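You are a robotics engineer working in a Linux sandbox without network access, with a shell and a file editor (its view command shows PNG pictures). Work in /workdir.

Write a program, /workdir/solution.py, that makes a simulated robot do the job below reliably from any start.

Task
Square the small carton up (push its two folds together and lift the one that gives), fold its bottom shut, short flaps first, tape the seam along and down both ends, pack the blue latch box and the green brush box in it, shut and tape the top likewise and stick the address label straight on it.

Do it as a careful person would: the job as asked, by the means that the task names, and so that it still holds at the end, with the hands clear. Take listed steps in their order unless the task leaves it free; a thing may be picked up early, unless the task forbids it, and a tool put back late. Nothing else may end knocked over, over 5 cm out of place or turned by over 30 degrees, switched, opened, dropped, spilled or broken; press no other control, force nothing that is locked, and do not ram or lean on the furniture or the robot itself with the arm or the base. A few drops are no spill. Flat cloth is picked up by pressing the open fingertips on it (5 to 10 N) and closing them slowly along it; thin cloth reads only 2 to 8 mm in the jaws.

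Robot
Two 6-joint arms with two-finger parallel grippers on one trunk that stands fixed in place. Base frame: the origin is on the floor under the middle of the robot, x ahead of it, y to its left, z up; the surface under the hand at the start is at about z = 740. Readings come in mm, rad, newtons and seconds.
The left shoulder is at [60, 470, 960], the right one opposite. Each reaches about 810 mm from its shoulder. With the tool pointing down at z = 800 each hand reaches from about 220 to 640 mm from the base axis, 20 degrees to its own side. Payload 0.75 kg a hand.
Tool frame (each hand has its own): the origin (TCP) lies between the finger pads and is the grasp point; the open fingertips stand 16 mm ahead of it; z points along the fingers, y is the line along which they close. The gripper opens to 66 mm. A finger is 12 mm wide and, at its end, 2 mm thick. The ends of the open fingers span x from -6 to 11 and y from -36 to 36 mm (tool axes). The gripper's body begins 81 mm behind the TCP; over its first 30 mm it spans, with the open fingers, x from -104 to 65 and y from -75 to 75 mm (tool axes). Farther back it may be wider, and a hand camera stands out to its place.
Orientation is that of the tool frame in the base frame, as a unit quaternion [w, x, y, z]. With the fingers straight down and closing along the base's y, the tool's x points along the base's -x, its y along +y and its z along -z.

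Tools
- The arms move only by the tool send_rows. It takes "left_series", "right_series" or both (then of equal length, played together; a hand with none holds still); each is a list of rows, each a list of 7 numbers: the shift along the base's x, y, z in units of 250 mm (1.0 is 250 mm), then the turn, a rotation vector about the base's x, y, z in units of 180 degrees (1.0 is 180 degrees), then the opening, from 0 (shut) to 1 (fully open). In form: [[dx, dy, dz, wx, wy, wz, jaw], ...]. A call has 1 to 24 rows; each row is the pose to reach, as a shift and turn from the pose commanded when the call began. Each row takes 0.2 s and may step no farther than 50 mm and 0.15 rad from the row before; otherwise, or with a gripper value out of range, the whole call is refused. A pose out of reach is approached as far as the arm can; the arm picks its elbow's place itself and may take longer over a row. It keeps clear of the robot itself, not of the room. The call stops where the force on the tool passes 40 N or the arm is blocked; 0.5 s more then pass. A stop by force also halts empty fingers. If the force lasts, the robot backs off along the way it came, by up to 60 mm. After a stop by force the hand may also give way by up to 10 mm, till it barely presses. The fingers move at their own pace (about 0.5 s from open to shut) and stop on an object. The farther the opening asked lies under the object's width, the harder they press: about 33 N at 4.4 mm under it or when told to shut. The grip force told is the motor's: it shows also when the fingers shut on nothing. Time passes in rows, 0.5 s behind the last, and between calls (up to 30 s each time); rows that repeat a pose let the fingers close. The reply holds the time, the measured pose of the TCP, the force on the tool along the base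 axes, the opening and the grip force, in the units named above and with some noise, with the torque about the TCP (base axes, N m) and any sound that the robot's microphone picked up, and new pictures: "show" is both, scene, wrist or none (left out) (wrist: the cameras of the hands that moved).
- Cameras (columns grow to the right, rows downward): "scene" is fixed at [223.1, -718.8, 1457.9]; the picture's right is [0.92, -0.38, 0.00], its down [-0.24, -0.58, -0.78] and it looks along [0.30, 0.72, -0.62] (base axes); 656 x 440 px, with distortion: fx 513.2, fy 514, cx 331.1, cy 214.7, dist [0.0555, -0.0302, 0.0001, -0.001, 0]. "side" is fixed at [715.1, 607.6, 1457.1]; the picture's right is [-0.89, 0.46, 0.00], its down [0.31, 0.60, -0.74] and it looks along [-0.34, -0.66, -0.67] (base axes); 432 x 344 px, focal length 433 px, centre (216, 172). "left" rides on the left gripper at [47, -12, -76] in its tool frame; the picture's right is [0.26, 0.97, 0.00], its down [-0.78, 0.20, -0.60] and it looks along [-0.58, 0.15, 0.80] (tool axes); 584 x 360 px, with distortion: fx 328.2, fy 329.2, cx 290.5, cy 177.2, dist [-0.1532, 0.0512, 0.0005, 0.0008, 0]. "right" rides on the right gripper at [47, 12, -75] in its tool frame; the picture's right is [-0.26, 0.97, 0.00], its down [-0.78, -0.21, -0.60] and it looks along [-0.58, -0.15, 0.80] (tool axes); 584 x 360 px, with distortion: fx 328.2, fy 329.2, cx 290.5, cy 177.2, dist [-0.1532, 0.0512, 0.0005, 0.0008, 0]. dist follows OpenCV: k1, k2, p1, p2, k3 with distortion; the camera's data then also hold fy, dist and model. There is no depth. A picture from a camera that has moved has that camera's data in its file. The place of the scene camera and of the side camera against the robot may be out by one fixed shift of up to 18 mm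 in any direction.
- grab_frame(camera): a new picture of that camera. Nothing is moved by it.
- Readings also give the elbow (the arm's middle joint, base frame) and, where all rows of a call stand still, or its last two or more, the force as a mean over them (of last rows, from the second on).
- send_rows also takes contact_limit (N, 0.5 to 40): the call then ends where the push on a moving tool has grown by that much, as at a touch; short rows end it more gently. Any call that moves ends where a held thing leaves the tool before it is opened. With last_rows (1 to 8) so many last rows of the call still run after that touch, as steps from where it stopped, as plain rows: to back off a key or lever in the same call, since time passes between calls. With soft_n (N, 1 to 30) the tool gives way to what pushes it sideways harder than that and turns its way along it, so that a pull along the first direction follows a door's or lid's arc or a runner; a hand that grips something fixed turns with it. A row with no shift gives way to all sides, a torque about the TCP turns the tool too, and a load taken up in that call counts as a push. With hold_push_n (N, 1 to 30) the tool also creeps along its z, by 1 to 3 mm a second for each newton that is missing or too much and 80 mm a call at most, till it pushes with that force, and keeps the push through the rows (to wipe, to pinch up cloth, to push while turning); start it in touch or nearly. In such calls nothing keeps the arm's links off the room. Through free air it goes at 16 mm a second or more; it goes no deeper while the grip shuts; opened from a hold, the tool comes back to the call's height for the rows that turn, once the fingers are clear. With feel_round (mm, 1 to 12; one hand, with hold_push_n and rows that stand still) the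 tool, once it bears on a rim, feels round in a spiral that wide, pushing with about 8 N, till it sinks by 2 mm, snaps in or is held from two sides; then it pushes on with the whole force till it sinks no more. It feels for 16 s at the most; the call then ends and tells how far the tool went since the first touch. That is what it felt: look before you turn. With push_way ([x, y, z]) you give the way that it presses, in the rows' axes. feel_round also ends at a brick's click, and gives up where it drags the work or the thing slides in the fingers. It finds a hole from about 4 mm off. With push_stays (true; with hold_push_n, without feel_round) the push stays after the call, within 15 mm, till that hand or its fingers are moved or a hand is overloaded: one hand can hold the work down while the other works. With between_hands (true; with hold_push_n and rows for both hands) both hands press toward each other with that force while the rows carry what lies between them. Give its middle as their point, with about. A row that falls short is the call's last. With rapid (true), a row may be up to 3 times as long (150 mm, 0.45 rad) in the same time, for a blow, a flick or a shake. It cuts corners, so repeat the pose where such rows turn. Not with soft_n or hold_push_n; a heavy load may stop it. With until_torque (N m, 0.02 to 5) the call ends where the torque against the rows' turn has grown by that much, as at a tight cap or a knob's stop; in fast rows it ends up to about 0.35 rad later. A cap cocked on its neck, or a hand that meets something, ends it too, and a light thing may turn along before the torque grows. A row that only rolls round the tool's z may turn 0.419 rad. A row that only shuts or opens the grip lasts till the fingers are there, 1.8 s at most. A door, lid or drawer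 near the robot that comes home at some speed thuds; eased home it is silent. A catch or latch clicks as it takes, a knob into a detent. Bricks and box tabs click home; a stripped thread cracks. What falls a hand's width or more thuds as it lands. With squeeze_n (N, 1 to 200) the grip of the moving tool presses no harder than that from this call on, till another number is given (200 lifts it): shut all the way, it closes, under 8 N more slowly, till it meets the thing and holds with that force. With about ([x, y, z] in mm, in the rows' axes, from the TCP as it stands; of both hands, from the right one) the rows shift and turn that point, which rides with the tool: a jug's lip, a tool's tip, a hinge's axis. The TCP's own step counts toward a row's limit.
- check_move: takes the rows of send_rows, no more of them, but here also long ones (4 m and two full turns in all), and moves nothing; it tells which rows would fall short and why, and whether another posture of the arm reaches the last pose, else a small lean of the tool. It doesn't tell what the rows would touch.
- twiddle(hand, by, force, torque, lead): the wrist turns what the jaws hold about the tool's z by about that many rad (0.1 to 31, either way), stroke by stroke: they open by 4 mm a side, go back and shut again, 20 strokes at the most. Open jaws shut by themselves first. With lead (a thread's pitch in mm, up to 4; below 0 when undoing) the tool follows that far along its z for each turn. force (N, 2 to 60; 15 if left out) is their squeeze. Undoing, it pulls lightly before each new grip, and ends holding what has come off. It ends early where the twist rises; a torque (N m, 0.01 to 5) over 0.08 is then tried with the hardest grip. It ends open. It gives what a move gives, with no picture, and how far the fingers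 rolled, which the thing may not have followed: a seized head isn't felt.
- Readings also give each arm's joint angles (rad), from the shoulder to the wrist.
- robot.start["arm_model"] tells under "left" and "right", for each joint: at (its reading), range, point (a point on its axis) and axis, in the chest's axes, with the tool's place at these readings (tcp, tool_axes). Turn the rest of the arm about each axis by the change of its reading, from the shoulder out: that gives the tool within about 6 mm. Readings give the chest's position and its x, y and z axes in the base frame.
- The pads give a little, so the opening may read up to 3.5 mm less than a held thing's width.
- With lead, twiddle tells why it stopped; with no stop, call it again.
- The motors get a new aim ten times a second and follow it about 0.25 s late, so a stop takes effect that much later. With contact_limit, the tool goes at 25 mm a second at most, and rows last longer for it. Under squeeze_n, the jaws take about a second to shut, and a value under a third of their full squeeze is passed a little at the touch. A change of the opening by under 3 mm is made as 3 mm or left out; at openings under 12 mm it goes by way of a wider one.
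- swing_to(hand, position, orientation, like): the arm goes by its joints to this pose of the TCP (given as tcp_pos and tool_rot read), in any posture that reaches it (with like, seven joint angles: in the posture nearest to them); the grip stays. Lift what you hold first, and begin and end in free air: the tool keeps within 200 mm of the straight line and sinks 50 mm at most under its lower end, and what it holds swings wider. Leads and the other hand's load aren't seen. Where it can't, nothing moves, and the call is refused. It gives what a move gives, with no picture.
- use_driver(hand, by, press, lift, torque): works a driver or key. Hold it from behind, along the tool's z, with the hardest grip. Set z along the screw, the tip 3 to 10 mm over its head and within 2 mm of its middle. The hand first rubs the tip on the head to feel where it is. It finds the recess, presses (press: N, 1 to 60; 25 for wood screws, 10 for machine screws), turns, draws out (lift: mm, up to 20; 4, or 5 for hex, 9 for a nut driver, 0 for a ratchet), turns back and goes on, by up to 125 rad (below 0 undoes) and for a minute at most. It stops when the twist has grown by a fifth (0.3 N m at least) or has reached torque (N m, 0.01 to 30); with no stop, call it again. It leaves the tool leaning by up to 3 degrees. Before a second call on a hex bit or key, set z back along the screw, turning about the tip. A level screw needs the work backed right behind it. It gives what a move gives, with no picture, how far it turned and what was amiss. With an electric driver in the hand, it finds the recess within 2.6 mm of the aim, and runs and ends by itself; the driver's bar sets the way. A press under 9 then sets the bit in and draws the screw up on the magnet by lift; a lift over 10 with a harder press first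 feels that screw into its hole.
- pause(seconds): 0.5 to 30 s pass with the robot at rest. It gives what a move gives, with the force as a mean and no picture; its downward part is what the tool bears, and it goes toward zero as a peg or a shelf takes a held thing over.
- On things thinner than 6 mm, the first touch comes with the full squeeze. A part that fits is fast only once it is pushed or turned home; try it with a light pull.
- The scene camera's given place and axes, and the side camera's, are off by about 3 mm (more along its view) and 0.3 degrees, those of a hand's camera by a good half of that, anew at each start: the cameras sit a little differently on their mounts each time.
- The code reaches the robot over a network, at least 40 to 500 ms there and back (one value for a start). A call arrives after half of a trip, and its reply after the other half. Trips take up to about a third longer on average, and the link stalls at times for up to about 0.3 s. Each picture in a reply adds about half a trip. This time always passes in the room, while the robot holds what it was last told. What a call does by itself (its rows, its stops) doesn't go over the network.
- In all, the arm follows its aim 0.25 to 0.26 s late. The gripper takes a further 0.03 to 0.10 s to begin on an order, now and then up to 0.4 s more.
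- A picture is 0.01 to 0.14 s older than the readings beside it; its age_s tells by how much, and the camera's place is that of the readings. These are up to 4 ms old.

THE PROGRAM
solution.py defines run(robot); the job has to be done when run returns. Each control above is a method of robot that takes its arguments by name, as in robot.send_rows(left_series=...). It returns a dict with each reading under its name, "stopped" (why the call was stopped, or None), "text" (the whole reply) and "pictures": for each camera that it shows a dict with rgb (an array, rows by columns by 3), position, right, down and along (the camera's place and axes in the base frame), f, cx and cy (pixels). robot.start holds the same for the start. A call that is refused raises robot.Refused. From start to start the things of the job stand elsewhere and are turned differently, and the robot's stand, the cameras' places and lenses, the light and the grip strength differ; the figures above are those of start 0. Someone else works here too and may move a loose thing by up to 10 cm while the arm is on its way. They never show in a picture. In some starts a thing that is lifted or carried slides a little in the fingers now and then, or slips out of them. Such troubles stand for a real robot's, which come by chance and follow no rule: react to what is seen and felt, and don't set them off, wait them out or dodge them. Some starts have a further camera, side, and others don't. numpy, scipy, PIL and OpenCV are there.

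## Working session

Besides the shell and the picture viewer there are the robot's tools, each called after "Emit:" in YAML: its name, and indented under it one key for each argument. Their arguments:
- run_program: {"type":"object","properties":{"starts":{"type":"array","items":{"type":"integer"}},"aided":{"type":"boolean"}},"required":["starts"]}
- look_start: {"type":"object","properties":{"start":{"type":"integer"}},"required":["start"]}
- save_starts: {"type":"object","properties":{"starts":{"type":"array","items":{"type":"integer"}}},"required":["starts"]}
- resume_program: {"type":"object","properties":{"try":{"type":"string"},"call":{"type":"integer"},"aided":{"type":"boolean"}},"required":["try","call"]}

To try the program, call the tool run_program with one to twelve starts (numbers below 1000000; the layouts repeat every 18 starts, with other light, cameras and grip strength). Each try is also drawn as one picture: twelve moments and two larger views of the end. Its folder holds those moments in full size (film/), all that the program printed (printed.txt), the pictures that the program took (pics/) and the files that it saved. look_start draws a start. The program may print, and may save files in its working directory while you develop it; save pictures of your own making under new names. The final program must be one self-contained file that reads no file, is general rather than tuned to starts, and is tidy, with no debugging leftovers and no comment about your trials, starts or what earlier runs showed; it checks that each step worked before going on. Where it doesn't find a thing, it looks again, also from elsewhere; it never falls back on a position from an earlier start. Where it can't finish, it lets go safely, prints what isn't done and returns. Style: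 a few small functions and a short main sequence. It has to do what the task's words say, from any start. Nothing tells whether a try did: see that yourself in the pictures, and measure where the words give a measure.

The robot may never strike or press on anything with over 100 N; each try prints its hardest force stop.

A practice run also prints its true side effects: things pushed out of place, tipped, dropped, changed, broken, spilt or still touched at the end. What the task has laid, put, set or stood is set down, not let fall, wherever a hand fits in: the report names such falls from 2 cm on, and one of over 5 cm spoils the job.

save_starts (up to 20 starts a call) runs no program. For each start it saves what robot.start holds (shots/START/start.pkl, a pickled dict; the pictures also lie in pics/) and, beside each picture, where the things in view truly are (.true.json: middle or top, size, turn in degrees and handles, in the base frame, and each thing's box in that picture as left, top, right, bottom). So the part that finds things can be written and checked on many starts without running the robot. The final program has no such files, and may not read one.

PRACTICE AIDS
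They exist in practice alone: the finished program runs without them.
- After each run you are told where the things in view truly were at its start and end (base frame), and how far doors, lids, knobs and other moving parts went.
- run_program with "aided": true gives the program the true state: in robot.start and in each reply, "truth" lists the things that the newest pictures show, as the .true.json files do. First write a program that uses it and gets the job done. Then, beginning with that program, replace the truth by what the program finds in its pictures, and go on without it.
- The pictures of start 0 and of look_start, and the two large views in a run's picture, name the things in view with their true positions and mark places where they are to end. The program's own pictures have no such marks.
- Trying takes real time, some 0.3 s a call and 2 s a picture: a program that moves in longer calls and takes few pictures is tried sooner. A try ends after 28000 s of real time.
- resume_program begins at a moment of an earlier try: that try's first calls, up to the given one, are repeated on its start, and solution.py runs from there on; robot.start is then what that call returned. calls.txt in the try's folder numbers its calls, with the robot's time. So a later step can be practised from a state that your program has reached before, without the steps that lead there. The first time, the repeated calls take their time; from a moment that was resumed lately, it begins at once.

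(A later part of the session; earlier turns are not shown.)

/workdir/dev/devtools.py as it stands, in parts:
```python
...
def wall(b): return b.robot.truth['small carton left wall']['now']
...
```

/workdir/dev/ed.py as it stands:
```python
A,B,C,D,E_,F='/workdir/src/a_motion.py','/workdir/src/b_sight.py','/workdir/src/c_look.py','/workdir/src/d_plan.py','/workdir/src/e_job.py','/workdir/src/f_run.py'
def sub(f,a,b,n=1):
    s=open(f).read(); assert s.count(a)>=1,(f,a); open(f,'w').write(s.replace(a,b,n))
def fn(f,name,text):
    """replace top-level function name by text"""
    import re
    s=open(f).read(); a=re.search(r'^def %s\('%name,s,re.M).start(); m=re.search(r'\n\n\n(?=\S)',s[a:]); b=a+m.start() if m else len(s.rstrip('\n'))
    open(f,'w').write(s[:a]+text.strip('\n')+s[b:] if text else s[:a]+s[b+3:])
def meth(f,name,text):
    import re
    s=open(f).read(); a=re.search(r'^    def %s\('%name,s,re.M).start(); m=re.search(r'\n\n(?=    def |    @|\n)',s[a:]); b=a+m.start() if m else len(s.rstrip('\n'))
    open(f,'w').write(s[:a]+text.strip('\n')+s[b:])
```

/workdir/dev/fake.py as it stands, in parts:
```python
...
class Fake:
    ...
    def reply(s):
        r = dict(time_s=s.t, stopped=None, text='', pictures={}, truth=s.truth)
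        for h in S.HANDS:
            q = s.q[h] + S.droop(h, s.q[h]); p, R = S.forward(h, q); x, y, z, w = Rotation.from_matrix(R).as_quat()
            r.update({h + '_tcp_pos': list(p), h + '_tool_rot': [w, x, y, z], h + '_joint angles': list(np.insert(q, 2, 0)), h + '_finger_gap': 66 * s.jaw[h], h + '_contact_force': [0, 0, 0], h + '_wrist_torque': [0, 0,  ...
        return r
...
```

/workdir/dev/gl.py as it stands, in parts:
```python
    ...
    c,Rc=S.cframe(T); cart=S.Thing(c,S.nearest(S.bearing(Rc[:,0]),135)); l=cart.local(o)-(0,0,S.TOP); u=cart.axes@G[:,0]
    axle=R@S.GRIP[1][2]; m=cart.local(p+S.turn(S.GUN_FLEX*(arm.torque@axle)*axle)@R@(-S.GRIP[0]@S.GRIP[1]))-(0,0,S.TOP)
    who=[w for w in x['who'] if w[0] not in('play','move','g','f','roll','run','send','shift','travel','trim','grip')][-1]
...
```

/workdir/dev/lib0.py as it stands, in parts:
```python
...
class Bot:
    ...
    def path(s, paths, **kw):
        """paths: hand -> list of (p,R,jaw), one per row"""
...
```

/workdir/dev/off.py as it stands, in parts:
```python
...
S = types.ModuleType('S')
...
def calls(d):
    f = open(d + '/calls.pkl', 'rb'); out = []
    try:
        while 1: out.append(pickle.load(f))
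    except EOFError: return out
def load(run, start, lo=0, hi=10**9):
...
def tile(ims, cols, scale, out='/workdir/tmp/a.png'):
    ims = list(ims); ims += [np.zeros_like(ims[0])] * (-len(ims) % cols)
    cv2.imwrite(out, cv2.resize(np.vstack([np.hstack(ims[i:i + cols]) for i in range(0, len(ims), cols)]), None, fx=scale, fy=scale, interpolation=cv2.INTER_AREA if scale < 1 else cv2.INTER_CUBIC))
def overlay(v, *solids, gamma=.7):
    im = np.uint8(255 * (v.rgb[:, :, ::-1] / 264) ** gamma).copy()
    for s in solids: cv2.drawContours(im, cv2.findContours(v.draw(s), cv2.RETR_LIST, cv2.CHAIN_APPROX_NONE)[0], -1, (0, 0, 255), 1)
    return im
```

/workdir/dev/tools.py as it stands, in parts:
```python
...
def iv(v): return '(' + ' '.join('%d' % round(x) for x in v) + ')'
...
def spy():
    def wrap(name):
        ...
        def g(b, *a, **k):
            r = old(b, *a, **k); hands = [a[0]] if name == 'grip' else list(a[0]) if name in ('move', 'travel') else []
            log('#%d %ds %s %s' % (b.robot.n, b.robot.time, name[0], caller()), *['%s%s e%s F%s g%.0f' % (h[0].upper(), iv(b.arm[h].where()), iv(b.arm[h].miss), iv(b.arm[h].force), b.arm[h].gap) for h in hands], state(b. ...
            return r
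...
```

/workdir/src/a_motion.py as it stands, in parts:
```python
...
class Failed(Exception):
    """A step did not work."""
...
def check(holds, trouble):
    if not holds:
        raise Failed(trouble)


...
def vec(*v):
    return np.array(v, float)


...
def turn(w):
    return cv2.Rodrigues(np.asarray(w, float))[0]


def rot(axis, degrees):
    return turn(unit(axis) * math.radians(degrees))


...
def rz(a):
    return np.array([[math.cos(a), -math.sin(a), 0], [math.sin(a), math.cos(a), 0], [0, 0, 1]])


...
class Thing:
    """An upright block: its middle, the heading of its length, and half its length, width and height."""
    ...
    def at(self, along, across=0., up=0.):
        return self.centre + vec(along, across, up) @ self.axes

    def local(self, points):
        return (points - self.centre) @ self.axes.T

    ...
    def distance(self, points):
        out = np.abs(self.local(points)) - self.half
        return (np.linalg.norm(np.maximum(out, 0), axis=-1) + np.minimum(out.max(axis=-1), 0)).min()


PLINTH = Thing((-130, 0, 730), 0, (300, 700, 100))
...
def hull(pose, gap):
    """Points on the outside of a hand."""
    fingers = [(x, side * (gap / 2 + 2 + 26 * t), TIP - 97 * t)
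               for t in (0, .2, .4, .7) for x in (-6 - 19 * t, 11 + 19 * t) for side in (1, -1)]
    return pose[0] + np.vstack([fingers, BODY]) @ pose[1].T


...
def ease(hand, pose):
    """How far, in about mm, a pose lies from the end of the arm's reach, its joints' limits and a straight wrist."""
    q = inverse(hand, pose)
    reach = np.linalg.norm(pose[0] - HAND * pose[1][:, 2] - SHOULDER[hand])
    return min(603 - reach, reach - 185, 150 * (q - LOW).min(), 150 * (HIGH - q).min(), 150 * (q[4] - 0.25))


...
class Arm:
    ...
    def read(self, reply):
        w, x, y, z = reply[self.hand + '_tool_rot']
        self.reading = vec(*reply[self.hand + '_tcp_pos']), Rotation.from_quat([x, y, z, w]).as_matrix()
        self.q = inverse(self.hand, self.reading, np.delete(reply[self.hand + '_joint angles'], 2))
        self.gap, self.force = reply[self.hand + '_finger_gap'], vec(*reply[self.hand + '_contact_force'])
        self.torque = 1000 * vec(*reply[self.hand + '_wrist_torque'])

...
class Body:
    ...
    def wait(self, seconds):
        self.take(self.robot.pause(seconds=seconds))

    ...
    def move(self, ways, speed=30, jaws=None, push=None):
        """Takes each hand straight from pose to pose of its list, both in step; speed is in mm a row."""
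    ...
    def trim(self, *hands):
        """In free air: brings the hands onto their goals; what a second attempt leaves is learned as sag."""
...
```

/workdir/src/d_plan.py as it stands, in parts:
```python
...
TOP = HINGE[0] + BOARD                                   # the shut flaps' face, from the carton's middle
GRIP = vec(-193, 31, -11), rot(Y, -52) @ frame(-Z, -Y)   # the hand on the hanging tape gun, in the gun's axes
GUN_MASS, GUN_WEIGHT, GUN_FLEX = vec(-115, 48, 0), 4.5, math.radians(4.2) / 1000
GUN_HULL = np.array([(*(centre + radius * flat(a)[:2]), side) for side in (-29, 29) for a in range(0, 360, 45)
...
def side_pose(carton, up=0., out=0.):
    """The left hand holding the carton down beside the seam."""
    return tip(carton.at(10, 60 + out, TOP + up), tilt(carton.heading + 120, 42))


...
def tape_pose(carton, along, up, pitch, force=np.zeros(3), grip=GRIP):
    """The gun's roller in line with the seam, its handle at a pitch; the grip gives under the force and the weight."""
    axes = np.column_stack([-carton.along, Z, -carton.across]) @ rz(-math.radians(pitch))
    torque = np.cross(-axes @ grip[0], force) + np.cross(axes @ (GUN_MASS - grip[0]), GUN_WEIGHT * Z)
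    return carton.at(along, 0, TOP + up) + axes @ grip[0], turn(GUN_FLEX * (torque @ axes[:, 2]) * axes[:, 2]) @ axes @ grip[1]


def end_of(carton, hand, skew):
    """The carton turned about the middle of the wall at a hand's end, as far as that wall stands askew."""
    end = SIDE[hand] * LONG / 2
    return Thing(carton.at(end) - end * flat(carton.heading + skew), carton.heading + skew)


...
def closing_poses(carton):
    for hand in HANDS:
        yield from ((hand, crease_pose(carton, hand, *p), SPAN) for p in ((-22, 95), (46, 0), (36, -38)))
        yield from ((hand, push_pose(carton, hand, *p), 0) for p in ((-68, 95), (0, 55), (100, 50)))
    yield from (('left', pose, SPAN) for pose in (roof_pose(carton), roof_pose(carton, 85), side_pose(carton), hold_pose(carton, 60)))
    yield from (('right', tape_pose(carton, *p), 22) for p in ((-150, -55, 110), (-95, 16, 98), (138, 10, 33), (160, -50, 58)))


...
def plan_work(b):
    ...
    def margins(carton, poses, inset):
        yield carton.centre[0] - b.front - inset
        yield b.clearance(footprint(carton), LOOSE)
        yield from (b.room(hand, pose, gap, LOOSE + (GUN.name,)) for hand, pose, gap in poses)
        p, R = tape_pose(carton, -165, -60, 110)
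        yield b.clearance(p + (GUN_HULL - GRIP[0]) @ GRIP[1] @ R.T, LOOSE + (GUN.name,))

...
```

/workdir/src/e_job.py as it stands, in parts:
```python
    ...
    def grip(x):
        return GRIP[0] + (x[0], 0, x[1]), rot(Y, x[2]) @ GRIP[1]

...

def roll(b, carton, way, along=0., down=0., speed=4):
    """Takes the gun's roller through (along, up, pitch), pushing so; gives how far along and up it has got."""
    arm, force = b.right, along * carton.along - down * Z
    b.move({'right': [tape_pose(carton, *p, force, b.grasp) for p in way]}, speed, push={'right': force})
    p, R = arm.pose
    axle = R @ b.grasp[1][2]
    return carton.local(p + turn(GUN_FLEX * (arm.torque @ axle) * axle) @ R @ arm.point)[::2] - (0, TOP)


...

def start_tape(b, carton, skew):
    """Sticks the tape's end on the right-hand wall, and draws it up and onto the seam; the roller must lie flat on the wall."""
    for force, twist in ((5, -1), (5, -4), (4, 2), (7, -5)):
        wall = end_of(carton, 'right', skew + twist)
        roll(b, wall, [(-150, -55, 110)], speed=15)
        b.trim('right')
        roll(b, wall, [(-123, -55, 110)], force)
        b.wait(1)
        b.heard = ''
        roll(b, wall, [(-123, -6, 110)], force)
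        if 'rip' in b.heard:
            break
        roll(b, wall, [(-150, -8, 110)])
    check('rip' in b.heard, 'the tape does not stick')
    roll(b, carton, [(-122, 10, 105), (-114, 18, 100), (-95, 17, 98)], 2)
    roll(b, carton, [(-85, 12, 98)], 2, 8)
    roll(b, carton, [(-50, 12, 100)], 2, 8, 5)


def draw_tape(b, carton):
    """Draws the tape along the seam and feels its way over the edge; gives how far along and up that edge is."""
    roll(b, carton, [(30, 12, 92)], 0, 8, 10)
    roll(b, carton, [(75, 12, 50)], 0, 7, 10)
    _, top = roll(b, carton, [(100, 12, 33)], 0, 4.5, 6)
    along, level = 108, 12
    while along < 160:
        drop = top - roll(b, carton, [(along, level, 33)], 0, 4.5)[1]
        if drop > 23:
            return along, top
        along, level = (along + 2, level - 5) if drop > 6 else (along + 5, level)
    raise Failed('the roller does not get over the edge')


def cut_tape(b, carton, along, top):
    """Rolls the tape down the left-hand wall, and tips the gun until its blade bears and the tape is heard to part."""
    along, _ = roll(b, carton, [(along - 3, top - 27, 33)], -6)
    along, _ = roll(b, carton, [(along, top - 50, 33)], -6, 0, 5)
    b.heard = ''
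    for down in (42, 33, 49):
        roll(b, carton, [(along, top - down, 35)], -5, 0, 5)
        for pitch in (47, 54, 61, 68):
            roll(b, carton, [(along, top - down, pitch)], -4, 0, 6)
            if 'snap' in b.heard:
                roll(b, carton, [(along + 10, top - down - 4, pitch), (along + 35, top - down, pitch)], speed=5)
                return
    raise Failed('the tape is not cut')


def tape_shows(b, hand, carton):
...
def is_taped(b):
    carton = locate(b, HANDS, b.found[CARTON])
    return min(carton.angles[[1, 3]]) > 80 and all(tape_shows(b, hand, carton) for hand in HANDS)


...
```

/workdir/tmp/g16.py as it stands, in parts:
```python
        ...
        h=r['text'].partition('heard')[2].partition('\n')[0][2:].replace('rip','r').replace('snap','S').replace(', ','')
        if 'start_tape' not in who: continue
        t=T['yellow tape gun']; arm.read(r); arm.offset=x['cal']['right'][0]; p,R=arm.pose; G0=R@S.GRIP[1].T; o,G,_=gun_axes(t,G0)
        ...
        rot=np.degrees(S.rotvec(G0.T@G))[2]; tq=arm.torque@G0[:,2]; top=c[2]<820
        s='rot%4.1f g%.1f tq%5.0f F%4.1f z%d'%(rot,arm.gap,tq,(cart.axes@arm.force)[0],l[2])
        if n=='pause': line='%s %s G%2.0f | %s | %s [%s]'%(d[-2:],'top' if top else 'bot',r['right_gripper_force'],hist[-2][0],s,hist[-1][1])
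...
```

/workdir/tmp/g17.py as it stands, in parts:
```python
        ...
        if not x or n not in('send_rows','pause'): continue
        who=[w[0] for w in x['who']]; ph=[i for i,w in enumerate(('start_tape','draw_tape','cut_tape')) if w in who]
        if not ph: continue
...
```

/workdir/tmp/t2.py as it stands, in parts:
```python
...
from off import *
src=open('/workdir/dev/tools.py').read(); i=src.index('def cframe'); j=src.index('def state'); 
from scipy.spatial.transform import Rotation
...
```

```bash
cd /workdir && grep -H FAILED runs/056_start*/log.txt | cut -c10-120; python3 dev/gl.py 56 80 478 500 | cut -c1-100; echo; python3 dev/gl.py 56 75 488 506 | cut -c1-100
```

```text
start72/log.txt:FAILED find the things : the tape gun is not to be seen as it should be
start72/log.txt:FAILED tape the top : the tape gun does not stay where it is seen
start72/log.txt:FAILED tape the top : the tape gun does not stay where it is seen
start72/log.txt:FAILED tape the top : the tape gun does not stay where it is seen
start77/log.txt:FAILED tape the top : the tape gun has slipped out of the right hand
start77/log.txt:FAILED put the tape gun back : the tape gun is not to be seen as it should be
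start77/log.txt:FAILED put the tape gun back : the tape gun is not to be seen as it should be
start77/log.txt:FAILED put the tape gun back : the tape gun is not to be seen as it should be
start78/log.txt:FAILED make room : the blue box is not in the fingers
start78/log.txt:FAILED pack the blue box : the blue box has slipped out of the left hand
start78/log.txt:FAILED tape the top : the tape does not run along the seam and down both ends
start78/log.txt:FAILED tape the top : the tape is not cut
start80/log.txt:FAILED tape the bottom : the tape does not run along the seam and down both ends
start80/log.txt:FAILED tape the top : the tape does not run along the seam and down both ends
start80/log.txt:FAILED tape the top : the tape does not run along the seam and down both ends
start81/log.txt:FAILED make room : the blue box has slipped out of the left hand
start81/log.txt:FAILED tape the bottom : the tape does not stick
#478 draw_t93 (67 -5 9) p47 err[15  5 -1] rot[ 2 -2  5] tcp[-200   33   -8] g23 rip, rip
#479 draw_t94 (94 -4 9) p30 err[14  5 -4] rot[ 2 -2  4] tcp[-201   32   -8] g23 rip
#480 draw_t97 (103 -2 8) p31 err[11  3 -2] rot[ 2 -2  3] tcp[-201   32   -8] g22 
#481 draw_t97 (107 -1 10) p30 err[13  3 -3] rot[ 2 -2  4] tcp[-201   32   -8] g22 
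#482 draw_t97 (127 -3 -10) p36 err[6 3 6] rot[ 1 -2 -1] tcp[-201   32   -8] g22 
#483 draw_t97 (127 -3 -12) p35 err[8 4 3] rot[ 0 -2  0] tcp[-202   31   -8] g22 
#484 draw_t97 (131 -1 -19) p36 err[5 3 6] rot[ 0 -2 -1] tcp[-201   31   -8] g22 
#485 draw_t97 (132 -3 -24) p36 err[5 4 6] rot[ 0 -2 -1] tcp[-201   32   -8] g22 
#486 cut_ta06 (125 -4 -37) p35 err[3 4 9] rot[ 2 -3 -7] tcp[-202   31   -8] g24 snap, rip
#487 cut_ta07 (125 -6 -59) p35 err[-1  6 14] rot[ 3 -3 -8] tcp[-202   31   -8] g24 rip, snap, rip
#488 cut_ta10 (126 -5 -56) p38 err[-3  6 15] rot[ 4 -3 -8] tcp[-202   30   -8] g24 
#489 cut_ta12 (127 -5 -55) p50 err[-10   6  18] rot[ 5 -4 -8] tcp[-203   31   -8] g24 snap
#490 cut_ta14 (174 -4 -56) p53 err[-16   6  20] rot[ 4 -3 -8] tcp[-202   31   -8] g24 
#494 put_ba36 (171 -3 -19) p53 err[-15   5  20] rot[ 4 -3 -8] tcp[-202   31   -8] g24 
#495 put_ba37 (-158 -40 120) p28 err[-3 20 12] rot[ 3 -2 -7] tcp[-204   30   -9] g24 
#496 put_ba37 (-421 -126 114) p31 err[12 18 -1] rot[ 3 -2 -7] tcp[-204   29  -10] g23 
#497 put_ba37 (-466 -173 -21) p41 err[23  9 -4] rot[-3 -3 -6] tcp[-206   30  -11] g23 
#498 put_ba38 (-486 -131 -73) p7 err[  40  -32 -104] rot[ -3 -35  -1] tcp[-203   31   -5] g22 
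#499 put_ba40 (-483 -134 -77) p0 err[  42  -32 -126] rot[  0 -42   0] tcp[-202   31   -4] g22 

#489 draw_t92 (24 -1 9) p90 err[ 1  1 -4] rot[ 3 -1  0] tcp[-189   30  -10] g22 rip, rip
#490 draw_t93 (63 -6 9) p47 err[ 6  5 -7] rot[ 2 -2  4] tcp[-191   31   -9] g22 rip, rip
#491 draw_t94 (89 -7 10) p30 err[ 5  6 -8] rot[ 2 -2  4] tcp[-192   31   -9] g22 rip
#492 draw_t97 (101 -6 8) p32 err[ 6  5 -9] rot[ 1 -2  3] tcp[-192   31   -9] g22 rip
#493 draw_t97 (103 -5 9) p31 err[ 5  4 -7] rot[ 1 -2  4] tcp[-192   31   -9] g22 
#494 draw_t97 (108 -6 11) p30 err[ 4  5 -7] rot[ 2 -2  4] tcp[-192   30   -9] g22 
#495 draw_t97 (126 -7 -6) p35 err[ 3  3 -5] rot[ 1 -2  0] tcp[-192   30   -9] g22 
#496 draw_t97 (126 -7 -10) p35 err[ 4  3 -6] rot[ 1 -2  0] tcp[-192   29   -9] g22 
#497 draw_t97 (127 -6 -13) p35 err[ 4  3 -7] rot[ 1 -2  1] tcp[-192   30   -9] g22 
#498 draw_t97 (129 -6 -20) p35 err[ 4  2 -6] rot[ 1 -2  0] tcp[-192   30   -8] g22 
#499 cut_ta06 (126 -5 -30) p34 err[-1  3 -1] rot[ 1 -2 -5] tcp[-193   29   -9] g22 rip
#500 cut_ta07 (126 -6 -50) p33 err[-2  4  0] rot[ 0 -2 -5] tcp[-192   28   -9] g23 rip
#501 cut_ta10 (125 -7 -47) p36 err[-3  3  3] rot[ 0 -2 -6] tcp[-193   28   -9] g23 
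#502 cut_ta12 (125 -6 -45) p47 err[-6  3  2] rot[ 1 -2 -5] tcp[-192   29   -9] g23 snap
#503 cut_ta14 (172 -4 -49) p51 err[-13   2   6] rot[ 0 -1 -5] tcp[-192   28   -9] g23 
```

```bash
cd /workdir && cat > tmp/p1.py <<'E'
import sys; sys.path.insert(0,'/workdir/dev')
from off import *
seen=set()
for d in sorted(glob.glob('/workdir/runs/05[56]_start*')):
    st=pickle.load(open(d+'/mark_2.pkl','rb')); w=st['places']['work']; c=S.Thing(w['centre'],w['heading'])
    if tuple(c.place) in seen: continue
    seen.add(tuple(c.place)); out=[]
    for z in (S.ON_FLAPS,S.ON_BOTTOM):
        c=S.Thing((*w['centre'][:2],z),w['heading'])
        for pitch in (33,28,23):
            for up in (10,-45):
                pose=S.tape_pose(c,135,up,pitch); load=pose[0]+(S.GUN_HULL-S.GRIP[0])@S.GRIP[1]@pose[1].T
                left=S.hull(S.side_pose(c),0); pts=np.vstack([S.hull(pose,22),load])
                out.append('%3d/%3d/%3d'%(S.ease('right',pose),S.PLINTH.distance(pts),np.linalg.norm(pts[:,None]-left,axis=2).min()))
        out.append('|')
    print(c.place,*out)
E
python3 tmp/p1.py; sed -n 1,200p dev/fake.py | grep -n -i -E "force|gap" | head
```

```text
[ 370. -115.  137.]  13/118/ 54  28/ 83/ 50   8/118/ 59  20/ 82/ 58   2/118/ 65  12/ 81/ 67 |  32/ 74/ 54  40/ 37/ 50  23/ 73/ 59  28/ 28/ 58  14/ 72/ 65  16/ 20/ 67 |
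[ 320. -115.  144.]  44/ 93/ 54  60/ 40/ 50  39/ 92/ 59  52/ 40/ 58  34/ 92/ 65  44/ 39/ 67 |  64/ 24/ 54  67/  7/ 50  55/ 23/ 59  54/  7/ 58  46/ 23/ 65  40/  7/ 67 |
[ 330. -145.  144.]  74/ 95/ 54  91/ 45/ 50  69/ 95/ 59  83/ 45/ 58  65/ 94/ 65  75/ 44/ 67 |  95/ 31/ 54  83/ 17/ 50  83/ 31/ 59  70/ 17/ 58  71/ 31/ 65  57/ 15/ 67 |
[ 390. -115.  137.]  15/131/ 54  30/100/ 50  10/131/ 59  22/ 99/ 58   5/131/ 65  15/ 95/ 67 |  34/ 92/ 54  42/ 50/ 50  25/ 86/ 59  31/ 43/ 58  17/ 78/ 65  19/ 23/ 67 |
23:            r.update({h + '_tcp_pos': list(p), h + '_tool_rot': [w, x, y, z], h + '_joint angles': list(np.insert(q, 2, 0)), h + '_finger_gap': 66 * s.jaw[h], h + '_contact_force': [0, 0, 0], h + '_wrist_torque': [0, 0, 0]})
```

```bash
cd /workdir && python3 dev/gl.py 56 78 549 584 | cut -c1-100 | sed 's/ err\[[^]]*\]//; s/ tcp\[[^]]*\]//' ; echo; python3 dev/gl.py 56 78 655 685 | sed 's/ err\[[^]]*\]//; s/ tcp\[[^]]*\]//'; for s in 73 74 76 77 79; do echo; python3 dev/gl.py 56 $s 470 540 | grep cut_ | sed 's/ err\[[^]]*\]//; s/ tcp\[[^]]*\]//; s/ rot\[[^]]*\]//; s/cut_ta//' | tr '\n' ' '; done
```

```text
#549 start_75 (-152 0 -55) p109 rot[ 0 -2  0] g22 
#550 start_77 (-126 -4 -60) p108 rot[-2 -3  5] g23 
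#552 start_80 (-127 0 -13) p108 rot[ 1 -2  7] g23 rip
#553 start_85 (-102 -1 13) p104 rot[ 0 -2  1] g22 
#554 start_85 (-88 0 13) p99 rot[ 1 -2  1] g22 
#555 start_86 (-83 -2 8) p98 rot[-1 -2  0] g22 snap, rip
#556 start_87 (-48 0 9) p100 rot[ 3 -2  0] g22 rip
#563 draw_t92 (23 -5 9) p91 rot[-2 -3 -1] g22 rip, rip
#564 draw_t93 (57 -8 10) p45 rot[ 2 -5  6] g23 rip
#565 draw_t94 (88 -5 8) p30 rot[ 2 -4  5] g23 
#566 draw_t97 (95 -4 10) p29 rot[ 2 -4  5] g23 
#567 draw_t97 (100 -3 9) p30 rot[ 2 -4  5] g22 
#568 draw_t97 (105 -4 10) p29 rot[ 2 -4  5] g22 rip
#569 draw_t97 (110 -4 9) p30 rot[ 2 -4  4] g22 
#570 draw_t97 (128 -3 -8) p35 rot[ 1 -3  0] g22 
#571 draw_t97 (131 -2 -13) p35 rot[ 0 -3  0] g22 
#572 draw_t97 (132 -4 -19) p35 rot[ 0 -3  0] g22 
#573 draw_t97 (134 -3 -24) p35 rot[ 0 -3  0] g22 
#574 cut_ta06 (124 -1 -37) p34 rot[ 1 -3 -6] g23 rip
#575 cut_ta07 (126 -2 -61) p35 rot[ 3 -3 -7] g24 rip, snap, rip
#576 cut_ta10 (127 -4 -58) p38 rot[ 4 -4 -8] g24 
#577 cut_ta12 (127 -5 -54) p50 rot[ 4 -4 -7] g24 snap
#578 cut_ta14 (173 -5 -59) p53 rot[ 4 -4 -7] g24 
#582 put_ba36 (173 -4 -21) p53 rot[ 4 -4 -8] g24 
#583 put_ba37 (24 59 64) p84 rot[ 5 -3 -6] g23 
#584 put_ba37 (-349 -12 108) p96 rot[ 3 -2 -1] g22 

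#655 draw_t97 (97 -15 10) p29 rot[ 2 -5  5] g23 
#656 draw_t97 (101 -13 9) p29 rot[ 2 -4  5] g23 
#657 draw_t97 (114 -17 5) p31 rot[ 2 -5  3] g22 
#658 draw_t97 (128 -19 -10) p35 rot[ 0 -5  0] g22 
#659 draw_t97 (130 -20 -15) p35 rot[ 0 -5  0] g22 
#660 draw_t97 (131 -19 -20) p35 rot[ 0 -5  0] g22 
#661 draw_t97 (134 -19 -26) p35 rot[ 0 -5  0] g22 
#662 cut_ta06 (123 -16 -39) p34 rot[ 1 -4 -6] g23 
#663 cut_ta07 (125 -19 -65) p36 rot[ 6 -6 -8] g24 snap
#664 cut_ta10 (127 -20 -64) p40 rot[10 -7 -9] g25 
#665 cut_ta12 (129 -21 -61) p52 rot[10 -8 -9] g25 
#666 cut_ta12 (132 -20 -56) p59 rot[10 -7 -9] g25 
#667 cut_ta12 (136 -18 -51) p66 rot[ 9 -7 -9] g25 
#668 cut_ta12 (143 -19 -48) p74 rot[ 9 -7 -9] g25 
#669 cut_ta10 (131 -17 -59) p55 rot[10 -8 -9] g25 
#670 cut_ta10 (126 -19 -55) p40 rot[10 -7 -9] g25 
#671 cut_ta12 (129 -20 -51) p51 rot[10 -7 -9] g25 
#672 cut_ta12 (132 -20 -49) p58 rot[11 -8 -9] g25 
#673 cut_ta12 (135 -19 -47) p66 rot[10 -7 -9] g25 
#674 cut_ta12 (139 -20 -42) p73 rot[12 -8 -9] g25 
#675 cut_ta10 (130 -18 -61) p54 rot[10 -8 -9] g25 
#676 cut_ta10 (127 -20 -70) p40 rot[ 10  -8 -10] g25 
#677 cut_ta12 (129 -20 -66) p52 rot[10 -8 -9] g25 
#678 cut_ta12 (134 -19 -59) p59 rot[10 -8 -9] g25 
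#679 cut_ta12 (140 -18 -55) p66 rot[  9  -7 -10] g25 
#680 cut_ta12 (144 -17 -49) p74 rot[ 9 -7 -9] g25 
#685 put_ba36 (143 -15 -20) p71 rot[ 7 -4 -7] g24 

#520 06 (125 0 -39) p35 g23 rip #521 07 (125 0 -58) p34 g23 rip, snap, rip #522 10 (126 0 -55) p37 g23  #523 12 (124 0 -52) p48 g23 snap #524 14 (172 2 -54) p51 g23  
#528 06 (125 -3 -36) p35 g23 rip #529 07 (126 -3 -56) p35 g23 rip, snap, rip #530 10 (126 -2 -51) p37 g23 snap, rip #531 12 (125 -3 -49) p49 g23 snap #532 14 (157 0 -48) p48 g22  
#508 06 (124 3 -27) p36 g23 rip #509 07 (125 3 -42) p35 g23  #510 10 (125 5 -40) p38 g23 rip #511 12 (126 4 -40) p50 g23 rip, snap #512 14 (172 5 -43) p53 g23  
#489 06 (126 -2 -31) p35 g23 rip #490 07 (126 -1 -48) p34 g23  #491 10 (125 -1 -45) p37 g23 rip #492 12 (124 -1 -42) p48 g23 snap #493 14 (175 -1 -42) p52 g23  
#494 06 (125 0 -30) p35 g23 rip #495 07 (124 -2 -49) p33 g23 rip #496 10 (124 -3 -44) p36 g23  #497 12 (126 -1 -43) p49 g23 snap #498 14 (163 0 -45) p50 g22  
```

```bash
cd /workdir && grep -H "FAILED" runs/05[0-6]_start*/log.txt | sed 's/runs\///; s/\/log.txt:FAILED//' | awk -F' : ' '{split($1,a," "); k=$2; c[k]=c[k]" "a[1]} END{for(k in c) print k": "c[k]}' | sed 's/_start/\//g' | cut -c1-260; grep -H "held thing left" runs/05[0-6]_start*/log.txt | wc -l;  ls runs | grep -c "^05[1-6]"
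```

```text
the tape is not cut:  053/30 053/30 054/40 054/46 054/46 056/78
the green box is not in the fingers:  055/55 055/60
the tape gun is not to be seen as it should be:  053/34 053/34 055/64 056/72 056/77 056/77 056/77
the blue box does not lie in its place in the carton:  053/19 053/27 053/28 053/32 053/33
the label does not stay where it is seen:  054/42 054/42 054/42
the green box does not lie in its place in the carton:  054/39
an arm is blocked:  053/25 054/50 055/55
an arm does not get where it is sent:  053/20
the carton is not to be seen as it should be:  050/13 053/20 053/20 053/22 053/22 053/22
the blue box is not in the fingers:  056/78
the tape gun has slipped out of the right hand:  053/34 056/77
the blue box has slipped out of the left hand:  053/21 053/22 053/28 056/78 056/81
the tape gun does not stay where it is seen:  056/72 056/72 056/72
the green box is not to be seen in the carton:  051/8
the blue box is not to be seen in the carton:  051/17 051/5
the green box has not got to its place:  050/17 053/28 054/50
the blue box is not to be seen as it should be:  053/19 053/19 053/21 053/21 053/21 053/27 053/27 053/28 053/32 053/32 053/33 053/33
the right hand has lost what it held:  051/13
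the flap is not in the fingers:  053/25 053/25
the green box is not to be seen as it should be:  054/39 054/39
the tape gun does not sit in the hand as it should:  055/55 055/55 055/55 055/56 055/56 055/56 055/57 055/57 055/57 055/60 055/60 055/60 055/61 055/61 055/61 055/63 055/63 055/63 055/64 055/64 055/64 055/68 055/68 055/68
the carton does not stay square:  054/38 054/38 054/38 055/55
the tape does not stick:  053/32 054/37 054/43 054/43 054/50 054/50 056/81
the tape does not run along the seam and down both ends:  053/30 054/43 054/46 054/50 056/78 056/80 056/80 056/80
the blue box has not got to its place:  050/0 053/24 053/24 053/24
a short flap does not fold down:  050/8 054/42
61
44
```

```bash
cd /workdir && cat dev/fake.py | head -60; for r in runs/05[1-6]_start*; do grep -A1 "held thing left" $r/log.txt | grep -v "^--" | grep -v STOP | awk '{print $1=="FAILED"? "LOST" : $4}' | sed 's/:[0-9]*//' ; done | sort | uniq -c
```

```text
"""A perfect robot for dry runs."""
import sys, os, pickle, importlib.util, numpy as np
from scipy.spatial.transform import Rotation
sys.path.insert(0, '/workdir/dev'); os.chdir('/workdir/tmp')
from layouts import layout
spec = importlib.util.spec_from_file_location('sol', '/workdir/solution.py'); S = importlib.util.module_from_spec(spec); spec.loader.exec_module(S); S.DRY = True
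import traceback; JOBLINE = open('/workdir/solution.py').read().split('def take_box')[0].count('\n')
def links(h, q):
    s = -S.SIDE[h]; e = S.SHOULDER[h] + S.rz(s * q[0]) @ S.ry(q[1]) @ S.vec(60, 0, 300); p, R = S.forward(h, q); w = p - 200 * R[:, 2]
    return np.linspace(e, w, 8)
class Fake:
    class Refused(Exception): pass
    def __init__(s, n, truth=None, verbose=False):
        s.start = pickle.load(open('/workdir/shots/%d/start.pkl' % n, 'rb')); s.t = s.n = 0; s.verbose = verbose; s.W = {}; s.tag = ''; s.extra = None
        s.truth = list((truth or layout(n)).values()); s.told, s.q, s.jaw = {}, {}, {}
        for h in S.HANDS:
            a = S.Arm(h, s.start); s.told[h], s.q[h], s.jaw[h] = a.told, a.q - S.droop(h, a.q), 1.
        s.start = dict(s.start, truth=s.truth)
    def reply(s):
        r = dict(time_s=s.t, stopped=None, text='', pictures={}, truth=s.truth)
        for h in S.HANDS:
            q = s.q[h] + S.droop(h, s.q[h]); p, R = S.forward(h, q); x, y, z, w = Rotation.from_matrix(R).as_quat()
            r.update({h + '_tcp_pos': list(p), h + '_tool_rot': [w, x, y, z], h + '_joint angles': list(np.insert(q, 2, 0)), h + '_finger_gap': 66 * s.jaw[h], h + '_contact_force': [0, 0, 0], h + '_wrist_torque': [0, 0, 0]})
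        return r
    def warn(s, key, v):
        if v > 0: key = s.tag + ':' + [f.name + str(f.lineno) for f in traceback.extract_stack() if 'solution' in f.filename and f.lineno > JOBLINE and f.name not in ('f', 'g', 'roll', '<lambda>')][-1] + ':' + key; s.W[key] = max(s.W.get(key, 0), round(float(v)))
    def send_rows(s, left_series=None, right_series=None, **k):
        s.n += 1; ser = {h: r for h, r in (('left', left_series), ('right', right_series)) if r}; base = dict(s.told)
        n = len(next(iter(ser.values()))); assert n <= 24
        for i in range(n):
            for h, rows in ser.items():
                r = np.array(rows[i]); p, R = base[h][0] + 250 * r[:3], S.turn(r[3:6] * np.pi) @ base[h][1]; assert 0 <= r[6] <= 1
                assert np.linalg.norm(p - s.told[h][0]) <= 50.01 and np.linalg.norm(S.rotvec(R @ s.told[h][1].T)) <= .1501
                q = S.inverse(h, (p, R), s.q[h]); s.warn(h[0] + 'jump', np.degrees(np.abs(q - s.q[h]).max()) - 28)
                s.told[h], s.q[h], s.jaw[h] = (p, R), q, r[6]
                s.warn(h[0] + 'reach', np.linalg.norm(p - S.HAND * R[:, 2] - S.SHOULDER[h]) - 601)
                for j in range(6): s.warn('%sq%d' % (h[0], j + 1), np.degrees(max(S.LOW[j] - q[j], q[j] - S.HIGH[j])) + 1)
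                s.warn(h[0] + 'sing', 8 - np.degrees(q[4]))
            P = {h: S.hull(S.forward(h, s.q[h] + S.droop(h, s.q[h])), 66 * s.jaw[h]) for h in S.HANDS}; L = {h: links(h, s.q[h]) for h in S.HANDS}
            D = lambda a, b: np.linalg.norm(a[:, None] - b[None], axis=2).min()
            s.warn('hands', 18 - D(P['left'], P['right'])); s.warn('links', 50 - min(D(P['left'], L['right']), D(L['left'], P['right']), D(L['left'], L['right']) - 30))
            for h in ser: s.warn(h[0] + 'plinth', 8 - S.PLINTH.distance(P[h])); s.warn(h[0] + 'table', 748 - P[h][16:, 2].min())
            if s.extra: s.extra(s, P, ser)
        s.t += .2 * n + .9
        if s.verbose: print('#%d' % s.n, s.tag, *['%s%s' % (h[0], np.degrees(s.q[h]).round().astype(int)) for h in ser])
        return s.reply()
    def grab_frame(s, camera): s.n += 1; return dict(text='', pictures={}, truth=s.truth)
    def pause(s, seconds): s.n += 1; s.t += seconds; return s.reply()
from scene import scene
S.check = lambda *a: None; S.snap = lambda b, h: None; S.match = S.recognise = lambda v, g: (g, True); S.agreement = lambda *a: (1, 999)
S.tape_shows = lambda *a: True; S.fit = lambda v, c, shape, guess, *a: guess
def packed(b, k):
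    S.look(b, ['left'], S.seat(b.found['carton'], k)[0].centre, 330); packed.n += 1
    box = S.seat(b.found['carton'], k)[0]; return box.block((-12 * (packed.n % 2), 0, 0), box.half)
packed.n = 0; S.packed = packed
_roll = S.roll
def roll(b, c, way, *a, **k):
    r = _roll(b, c, way, *a, **k); return S.vec(max(way[-1][0], 126) if way[-1][1] < 0 else way[-1][0], 9 if 0 < way[-1][0] < 122 else way[-1][1] - 10)
S.roll = roll
_reply = Fake.reply
      2 
      6 LOST
     52 creasegrep: runs/052_start13/log.txt: No such file or directory
```

```bash
cd /workdir && python3 - <<'E'
import sys; sys.path.insert(0,'/workdir/dev')
from ed import *
sub(A,"""        self.gap, self.force = reply[self.hand + '_finger_gap'], vec(*reply[self.hand + '_contact_force'])
        self.torque = 1000 * vec(*reply[self.hand + '_wrist_torque'])""","""        self.gap, self.squeeze = reply[self.hand + '_finger_gap'], reply[self.hand + '_gripper_force']
        self.torque = 1000 * vec(*reply[self.hand + '_wrist_torque'])""")
sub(D,"GUN_MASS, GUN_WEIGHT, GUN_FLEX = vec(-115, 48, 0), 4.5, math.radians(4.2) / 1000","GUN_MASS, GUN_WEIGHT = vec(-115, 48, 0), 4.5")
fn(D,'tape_pose','''
def flex(torque, axle, squeeze):
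    """How the gun turns in the fingers under a torque about its axle."""
    return rot(axle, 0.16 * (torque @ axle) / max(squeeze, 15))


def tape_pose(carton, along, up, pitch, force=np.zeros(3), grip=GRIP, squeeze=27.):
    """The gun's roller in line with the seam, its handle at a pitch; the grip gives under the force and the weight."""
    axes = np.column_stack([-carton.along, Z, -carton.across]) @ rz(-math.radians(pitch))
    torque = np.cross(-axes @ grip[0], force) + np.cross(axes @ (GUN_MASS - grip[0]), GUN_WEIGHT * Z)
    return carton.at(along, 0, TOP + up) + axes @ grip[0], flex(torque, axes[:, 2], squeeze) @ axes @ grip[1]
''')
sub(D,"((-150, -55, 110), (-95, 16, 98), (138, 10, 33), (160, -50, 58))","((-150, -55, 140), (-95, 16, 98), (135, 5, 31), (160, -50, 58))")
sub(D,"p, R = tape_pose(carton, -165, -60, 110)","p, R = tape_pose(carton, -160, -60, 140)")
fn(E_,'roll','''
def roll(b, carton, way, along=0., down=0., speed=4):
    """Takes the gun's roller through (along, up, pitch), pushing so; gives how far along and up it has got."""
    arm, force = b.right, along * carton.along - down * Z
    b.move({'right': [tape_pose(carton, *p, force, b.grasp, arm.squeeze) for p in way]}, speed, push={'right': force})
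    p, R = arm.pose
    return carton.local(p + flex(arm.torque, R @ b.grasp[1][2], arm.squeeze) @ R @ arm.point)[::2] - (0, TOP)
''')
fn(E_,'start_tape','''
def start_tape(b, carton, skew):
    """Rolls the tape up the right-hand wall, until it is heard to unwind twice, and draws it onto the seam.
    The fingers bear little torque, so the gun points at the wall."""
    wall, b.heard = end_of(carton, 'right', skew), ''
    for force, down in ((6, 54), (7.5, 58), (9, 58)):
        roll(b, wall, [(-150, -down, 140)], speed=15)
        b.trim('right')
        roll(b, wall, [(-124, -down, 140)], force)
        b.wait(1)
        roll(b, wall, [(-124, -5, 140)], force)
        if b.heard.count('rip') > 1:
            break
        roll(b, wall, [(-150, -8, 140)])
    check(b.heard.count('rip') > 1, 'the tape does not stick')
    roll(b, wall, [(-124, -5, 112)], 3, speed=8)
    roll(b, carton, [(-122, 10, 105), (-114, 18, 100), (-103, 17, 98)], 2)
    roll(b, carton, [(-94, 12, 98)], 1, 8)
    roll(b, carton, [(-50, 12, 100)], 2, 8, 5)
''')
fn(E_,'draw_tape','''
def draw_tape(b, carton):
    """Draws the tape along the seam and feels its way over the edge; gives how far along and up that edge is."""
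    roll(b, carton, [(30, 12, 92)], 0, 8, 10)
    roll(b, carton, [(75, 12, 50)], 0, 7, 10)
    _, top = roll(b, carton, [(100, 12, 31)], 0, 5, 6)
    along, level = 108, 12
    while along < 160:
        drop = top - roll(b, carton, [(along, level, 31)], 0, 5)[1]
        if drop > 23:
            return along, top
        along, level = (along + 2, level - 5) if drop > 6 else (along + 5, level)
    raise Failed('the roller does not get over the edge')
''')
fn(E_,'cut_tape','''
def cut_tape(b, carton, along, top):
    """Rolls the tape down the left-hand wall, and tips the gun until its blade bears and the tape is heard to part."""
    force, b.heard = -min(6, b.right.squeeze / 4.4), ''
    along, _ = roll(b, carton, [(along - 3, top - 24, 31)], force)
    along, _ = roll(b, carton, [(along, top - 52, 31)], force, 0, 5)
    for down in (43, 34, 49):
        roll(b, carton, [(along, top - down, 35)], 0.85 * force, 0, 5)
        for pitch in (47, 54, 61, 68):
            roll(b, carton, [(along, top - down, pitch)], -4, 0, 6)
            if b.heard.endswith('snap'):
                roll(b, carton, [(along + 10, top - down - 4, pitch), (along + 35, top - down, pitch)], speed=5)
                return
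    raise Failed('the tape is not cut')
''')
sub(E_,"min(carton.angles[[1, 3]]) > 80 and","min(carton.angles[[1, 3]]) > 68 and")
sub('/workdir/dev/fake.py',"h + '_contact_force': [0, 0, 0],","h + '_contact_force': [0, 0, 0], h + '_gripper_force': 27,")
sub('/workdir/dev/tools.py',"iv(b.arm[h].force)","iv(b.robot.last.get(h + '_contact_force', (0, 0, 0)))")
sub('/workdir/dev/gl.py',"S.turn(S.GUN_FLEX*(arm.torque@axle)*axle)","S.flex(arm.torque,axle,arm.squeeze)")
sub('/workdir/tmp/g16.py',"arm.force","r['right_contact_force']")
E
grep -n "\.force" src/*.py; sed -n 60,100p dev/fake.py; python3 - <<'E'
import sys; sys.path.insert(0,'/workdir/dev')
from off import *
C=calls('/workdir/runs/056_start78')
print(set(repr(r['text'].partition('heard')[2].partition('\n')[0]) for n,k,r,x in C)); print(C[575][2]['text'][-300:]); print(C[575][2].keys())
E
```

```text
_reply = Fake.reply
Fake.reply = lambda s: dict(_reply(s), text='heard: rip' + (', snap' if s.n % 3 == 0 else ''))
def extra(s, P, ser):
    b = S.B0
    for h in ser:
        pose = S.forward(h, s.q[h] + S.droop(h, s.q[h])); L = pose[0] + b.arm[h].load @ pose[1].T; pts = np.vstack([P[h], L])
        for k, t in b.things.items():
            if k in ('carton', 'plinth', 'label') or k == 'tape gun' and s.tag in ('6', '13') or k == 'feeder' and s.tag == '14' and b.arm[h].pose[0][2] < 850 and t.distance(b.arm[h].pose[0]) < 40: continue
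            s.warn(h[0] + ' ' + k, 5 - t.distance(pts if k not in ('blue box', 'green box', 'tape gun') or s.tag not in {'blue box': ('1', '10', '11'), 'green box': ('1', '10', '11'), 'tape gun': ('6', '13')}[k] else np.vstack([P[h][16:], L])))
if __name__ == '__main__':
    spy = S.spy
    for n in map(int, sys.argv[1].split(',')):
        f = Fake(n, verbose=len(sys.argv) > 2); f.extra = extra
        S.JOB = (('find', lambda b: (scene(S, b, n), b.home(*S.HANDS))),) + S.JOB[1:]; S.RESUME = None
        S.HOLD=3; S.run(f); S.spy = lambda: None; b = S.B0
        print(n, '%d s, %d calls' % (f.t, f.n), 'W', b.work.place, 'P', b.packing.place[:2], ' '.join('%s=%d' % kv for kv in f.W.items()))
{"''", "': snap, rip'", "': rip, snap, rip'", "': rip'", "': snap'", "': snap, rip, rip'", "': rip, rip'"}
ht_joint angles: [1.667, 0.915, 0.0, 0.97, -1.143, 1.567, 0.667]
right_elbow: [34.0, -197.0, 1096.0]
right joints allow a turn about the tool's z of: [2.443, -3.665]
chest position: [-0.3, 0.2, 960.0]
chest axes: [[1.0, 0.0, 0.0003], [0.0, 1.0, -0.0002], [-0.0003, 0.0002, 1.0]]
heard: rip, snap, rip
dict_keys(['stopped', 'text', 'time_s', 'left_tcp_pos', 'left_tool_rot', 'left_contact_force', 'left_wrist_torque', 'left_finger_gap', 'left_gripper_force', 'left_joint angles', 'left_elbow', 'right_tcp_pos', 'right_tool_rot', 'right_contact_force', 'right_wrist_torque', 'right_finger_gap', 'right_gripper_force', 'right_joint angles', 'right_elbow', "right joints allow a turn about the tool's z of", 'chest position', 'chest axes', 'heard', 'truth', 'pictures'])
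```

```bash
cd /workdir && cat > tmp/s1.py <<'E'
import sys; sys.path.insert(0,'/workdir/dev')
from off import *
for d in ('051_start13','053_start34','056_start77'):
    C=calls('/workdir/runs/'+d); i=[i for i,(n,k,r,x) in enumerate(C) if 'right hand): the held' in (r.get('stopped') or '') and 'crease' not in [w[0] for w in x['who']]][0]
    print(d,C[i][3]['n'],[w[0] for w in C[i][3]['who']],C[i][2]['stopped'],C[i][2]['heard'] if 'heard' in C[i][2] else '')
    for j in (0,i-2,i-1,i,i+1,len(C)-1):
        for t in C[j][2].get('truth',[]):
            if t['name']=='yellow tape gun': print('  ',j,t['centre'],t['yaw'],t.get('tilt'),t['handles'],t.get('size'),C[j][2].get('right_tcp_pos'))
E
python3 tmp/s1.py; ls runs/053_start34/film runs/053_start34/pics | tail -12
```

```text
051_start13 270 ['run', 'tape', 'put_gun_back', 'g', 'move', 'play', 'send', 'f'] stopped in row 5 (right hand): the held thing left the tool; the commanded pose is now the measured one 
   268 [474.0, -395.0, 1112.0] 32.0 50 [[432.0, -440.0, 1184.0]] [307.0, 125.0, 58.0] [448.6, -430.9, 1158.9]
   269 [455.0, -481.0, 906.0] 8.0 42 [[389.0, -507.0, 970.0]] [307.0, 125.0, 58.0] [412.0, -505.5, 946.0]
   270 [420.0, -559.0, 769.0] 36.0 0 [[354.0, -628.0, 769.0]] [307.0, 125.0, 58.0] [413.5, -505.5, 916.8]
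   271 [420.0, -559.0, 769.0] 36.0 0 [[354.0, -628.0, 769.0]] [307.0, 125.0, 58.0] None
   271 [420.0, -559.0, 769.0] 36.0 0 [[354.0, -628.0, 769.0]] [307.0, 125.0, 58.0] None
053_start34 219 ['run', 'tape', 'start_tape', 'roll', 'g', 'move', 'play', 'send', 'f'] stopped in row 5 (right hand): the held thing left the tool; the commanded pose is now the measured one 
   217 [552.0, -276.0, 1028.0] 127.0 91 [[544.0, -271.0, 1122.0]] [307.0, 125.0, 58.0] [544.7, -261.9, 1078.0]
   218 [552.0, -276.0, 1028.0] 127.0 91 [[544.0, -271.0, 1123.0]] [307.0, 125.0, 58.0] [544.7, -261.8, 1078.0]
   265 [643.0, -424.0, 789.0] 131.0 90 [[705.0, -494.0, 772.0]] [307.0, 125.0, 58.0] [306.7, -377.3, 1018.6]
056_start77 500 ['run', 'tape', 'put_back', 'g', 'travel', 'play', 'send', 'f'] stopped in row 18 (right hand): the held thing left the tool; the commanded pose is now the measured one thud
   498 [383.0, -57.0, 1059.0] -74.0 92 [[381.0, -32.0, 1151.0]] [307.0, 125.0, 58.0] [385.0, -37.6, 1111.1]
   499 [532.0, -331.0, 1062.0] 38.0 54 [[497.0, -377.0, 1137.0]] [307.0, 125.0, 58.0] [511.9, -367.0, 1108.0]
   500 [390.0, -384.0, 768.0] 39.0 177 [[307.0, -430.0, 762.0]] [307.0, 125.0, 58.0] [494.9, -489.4, 995.1]
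   501 [390.0, -384.0, 768.0] 39.0 177 [[307.0, -430.0, 763.0]] [307.0, 125.0, 58.0] None
   611 [390.0, -384.0, 767.0] 39.0 176 [[307.0, -430.0, 761.0]] [307.0, 125.0, 58.0] [306.7, -364.3, 1018.4]
287_left.json
287_left.png
288_right.json
288_right.png
291_right.json
291_right.png
293_right.json
293_right.png
296_right.json
296_right.png
297_scene.json
297_scene.png
```

```bash
cd /workdir && python3 - <<'E'
import sys; sys.path.insert(0,'/workdir/dev')
from off import *
ims=[]
for run,s,lo,hi in ((53,34,220,262),(56,77,590,612)):
    arms,views,truth=load(run,s,lo,hi); vs=[v for v in views if v.arm.hand=='right']; print([v.n for v in vs])
    ims+=[overlay(v) for v in vs[-3:]]
tile(ims,3,.75)
E
```

```text
[232, 237, 239, 241, 251, 254, 256, 258]
[599, 601, 603]
```

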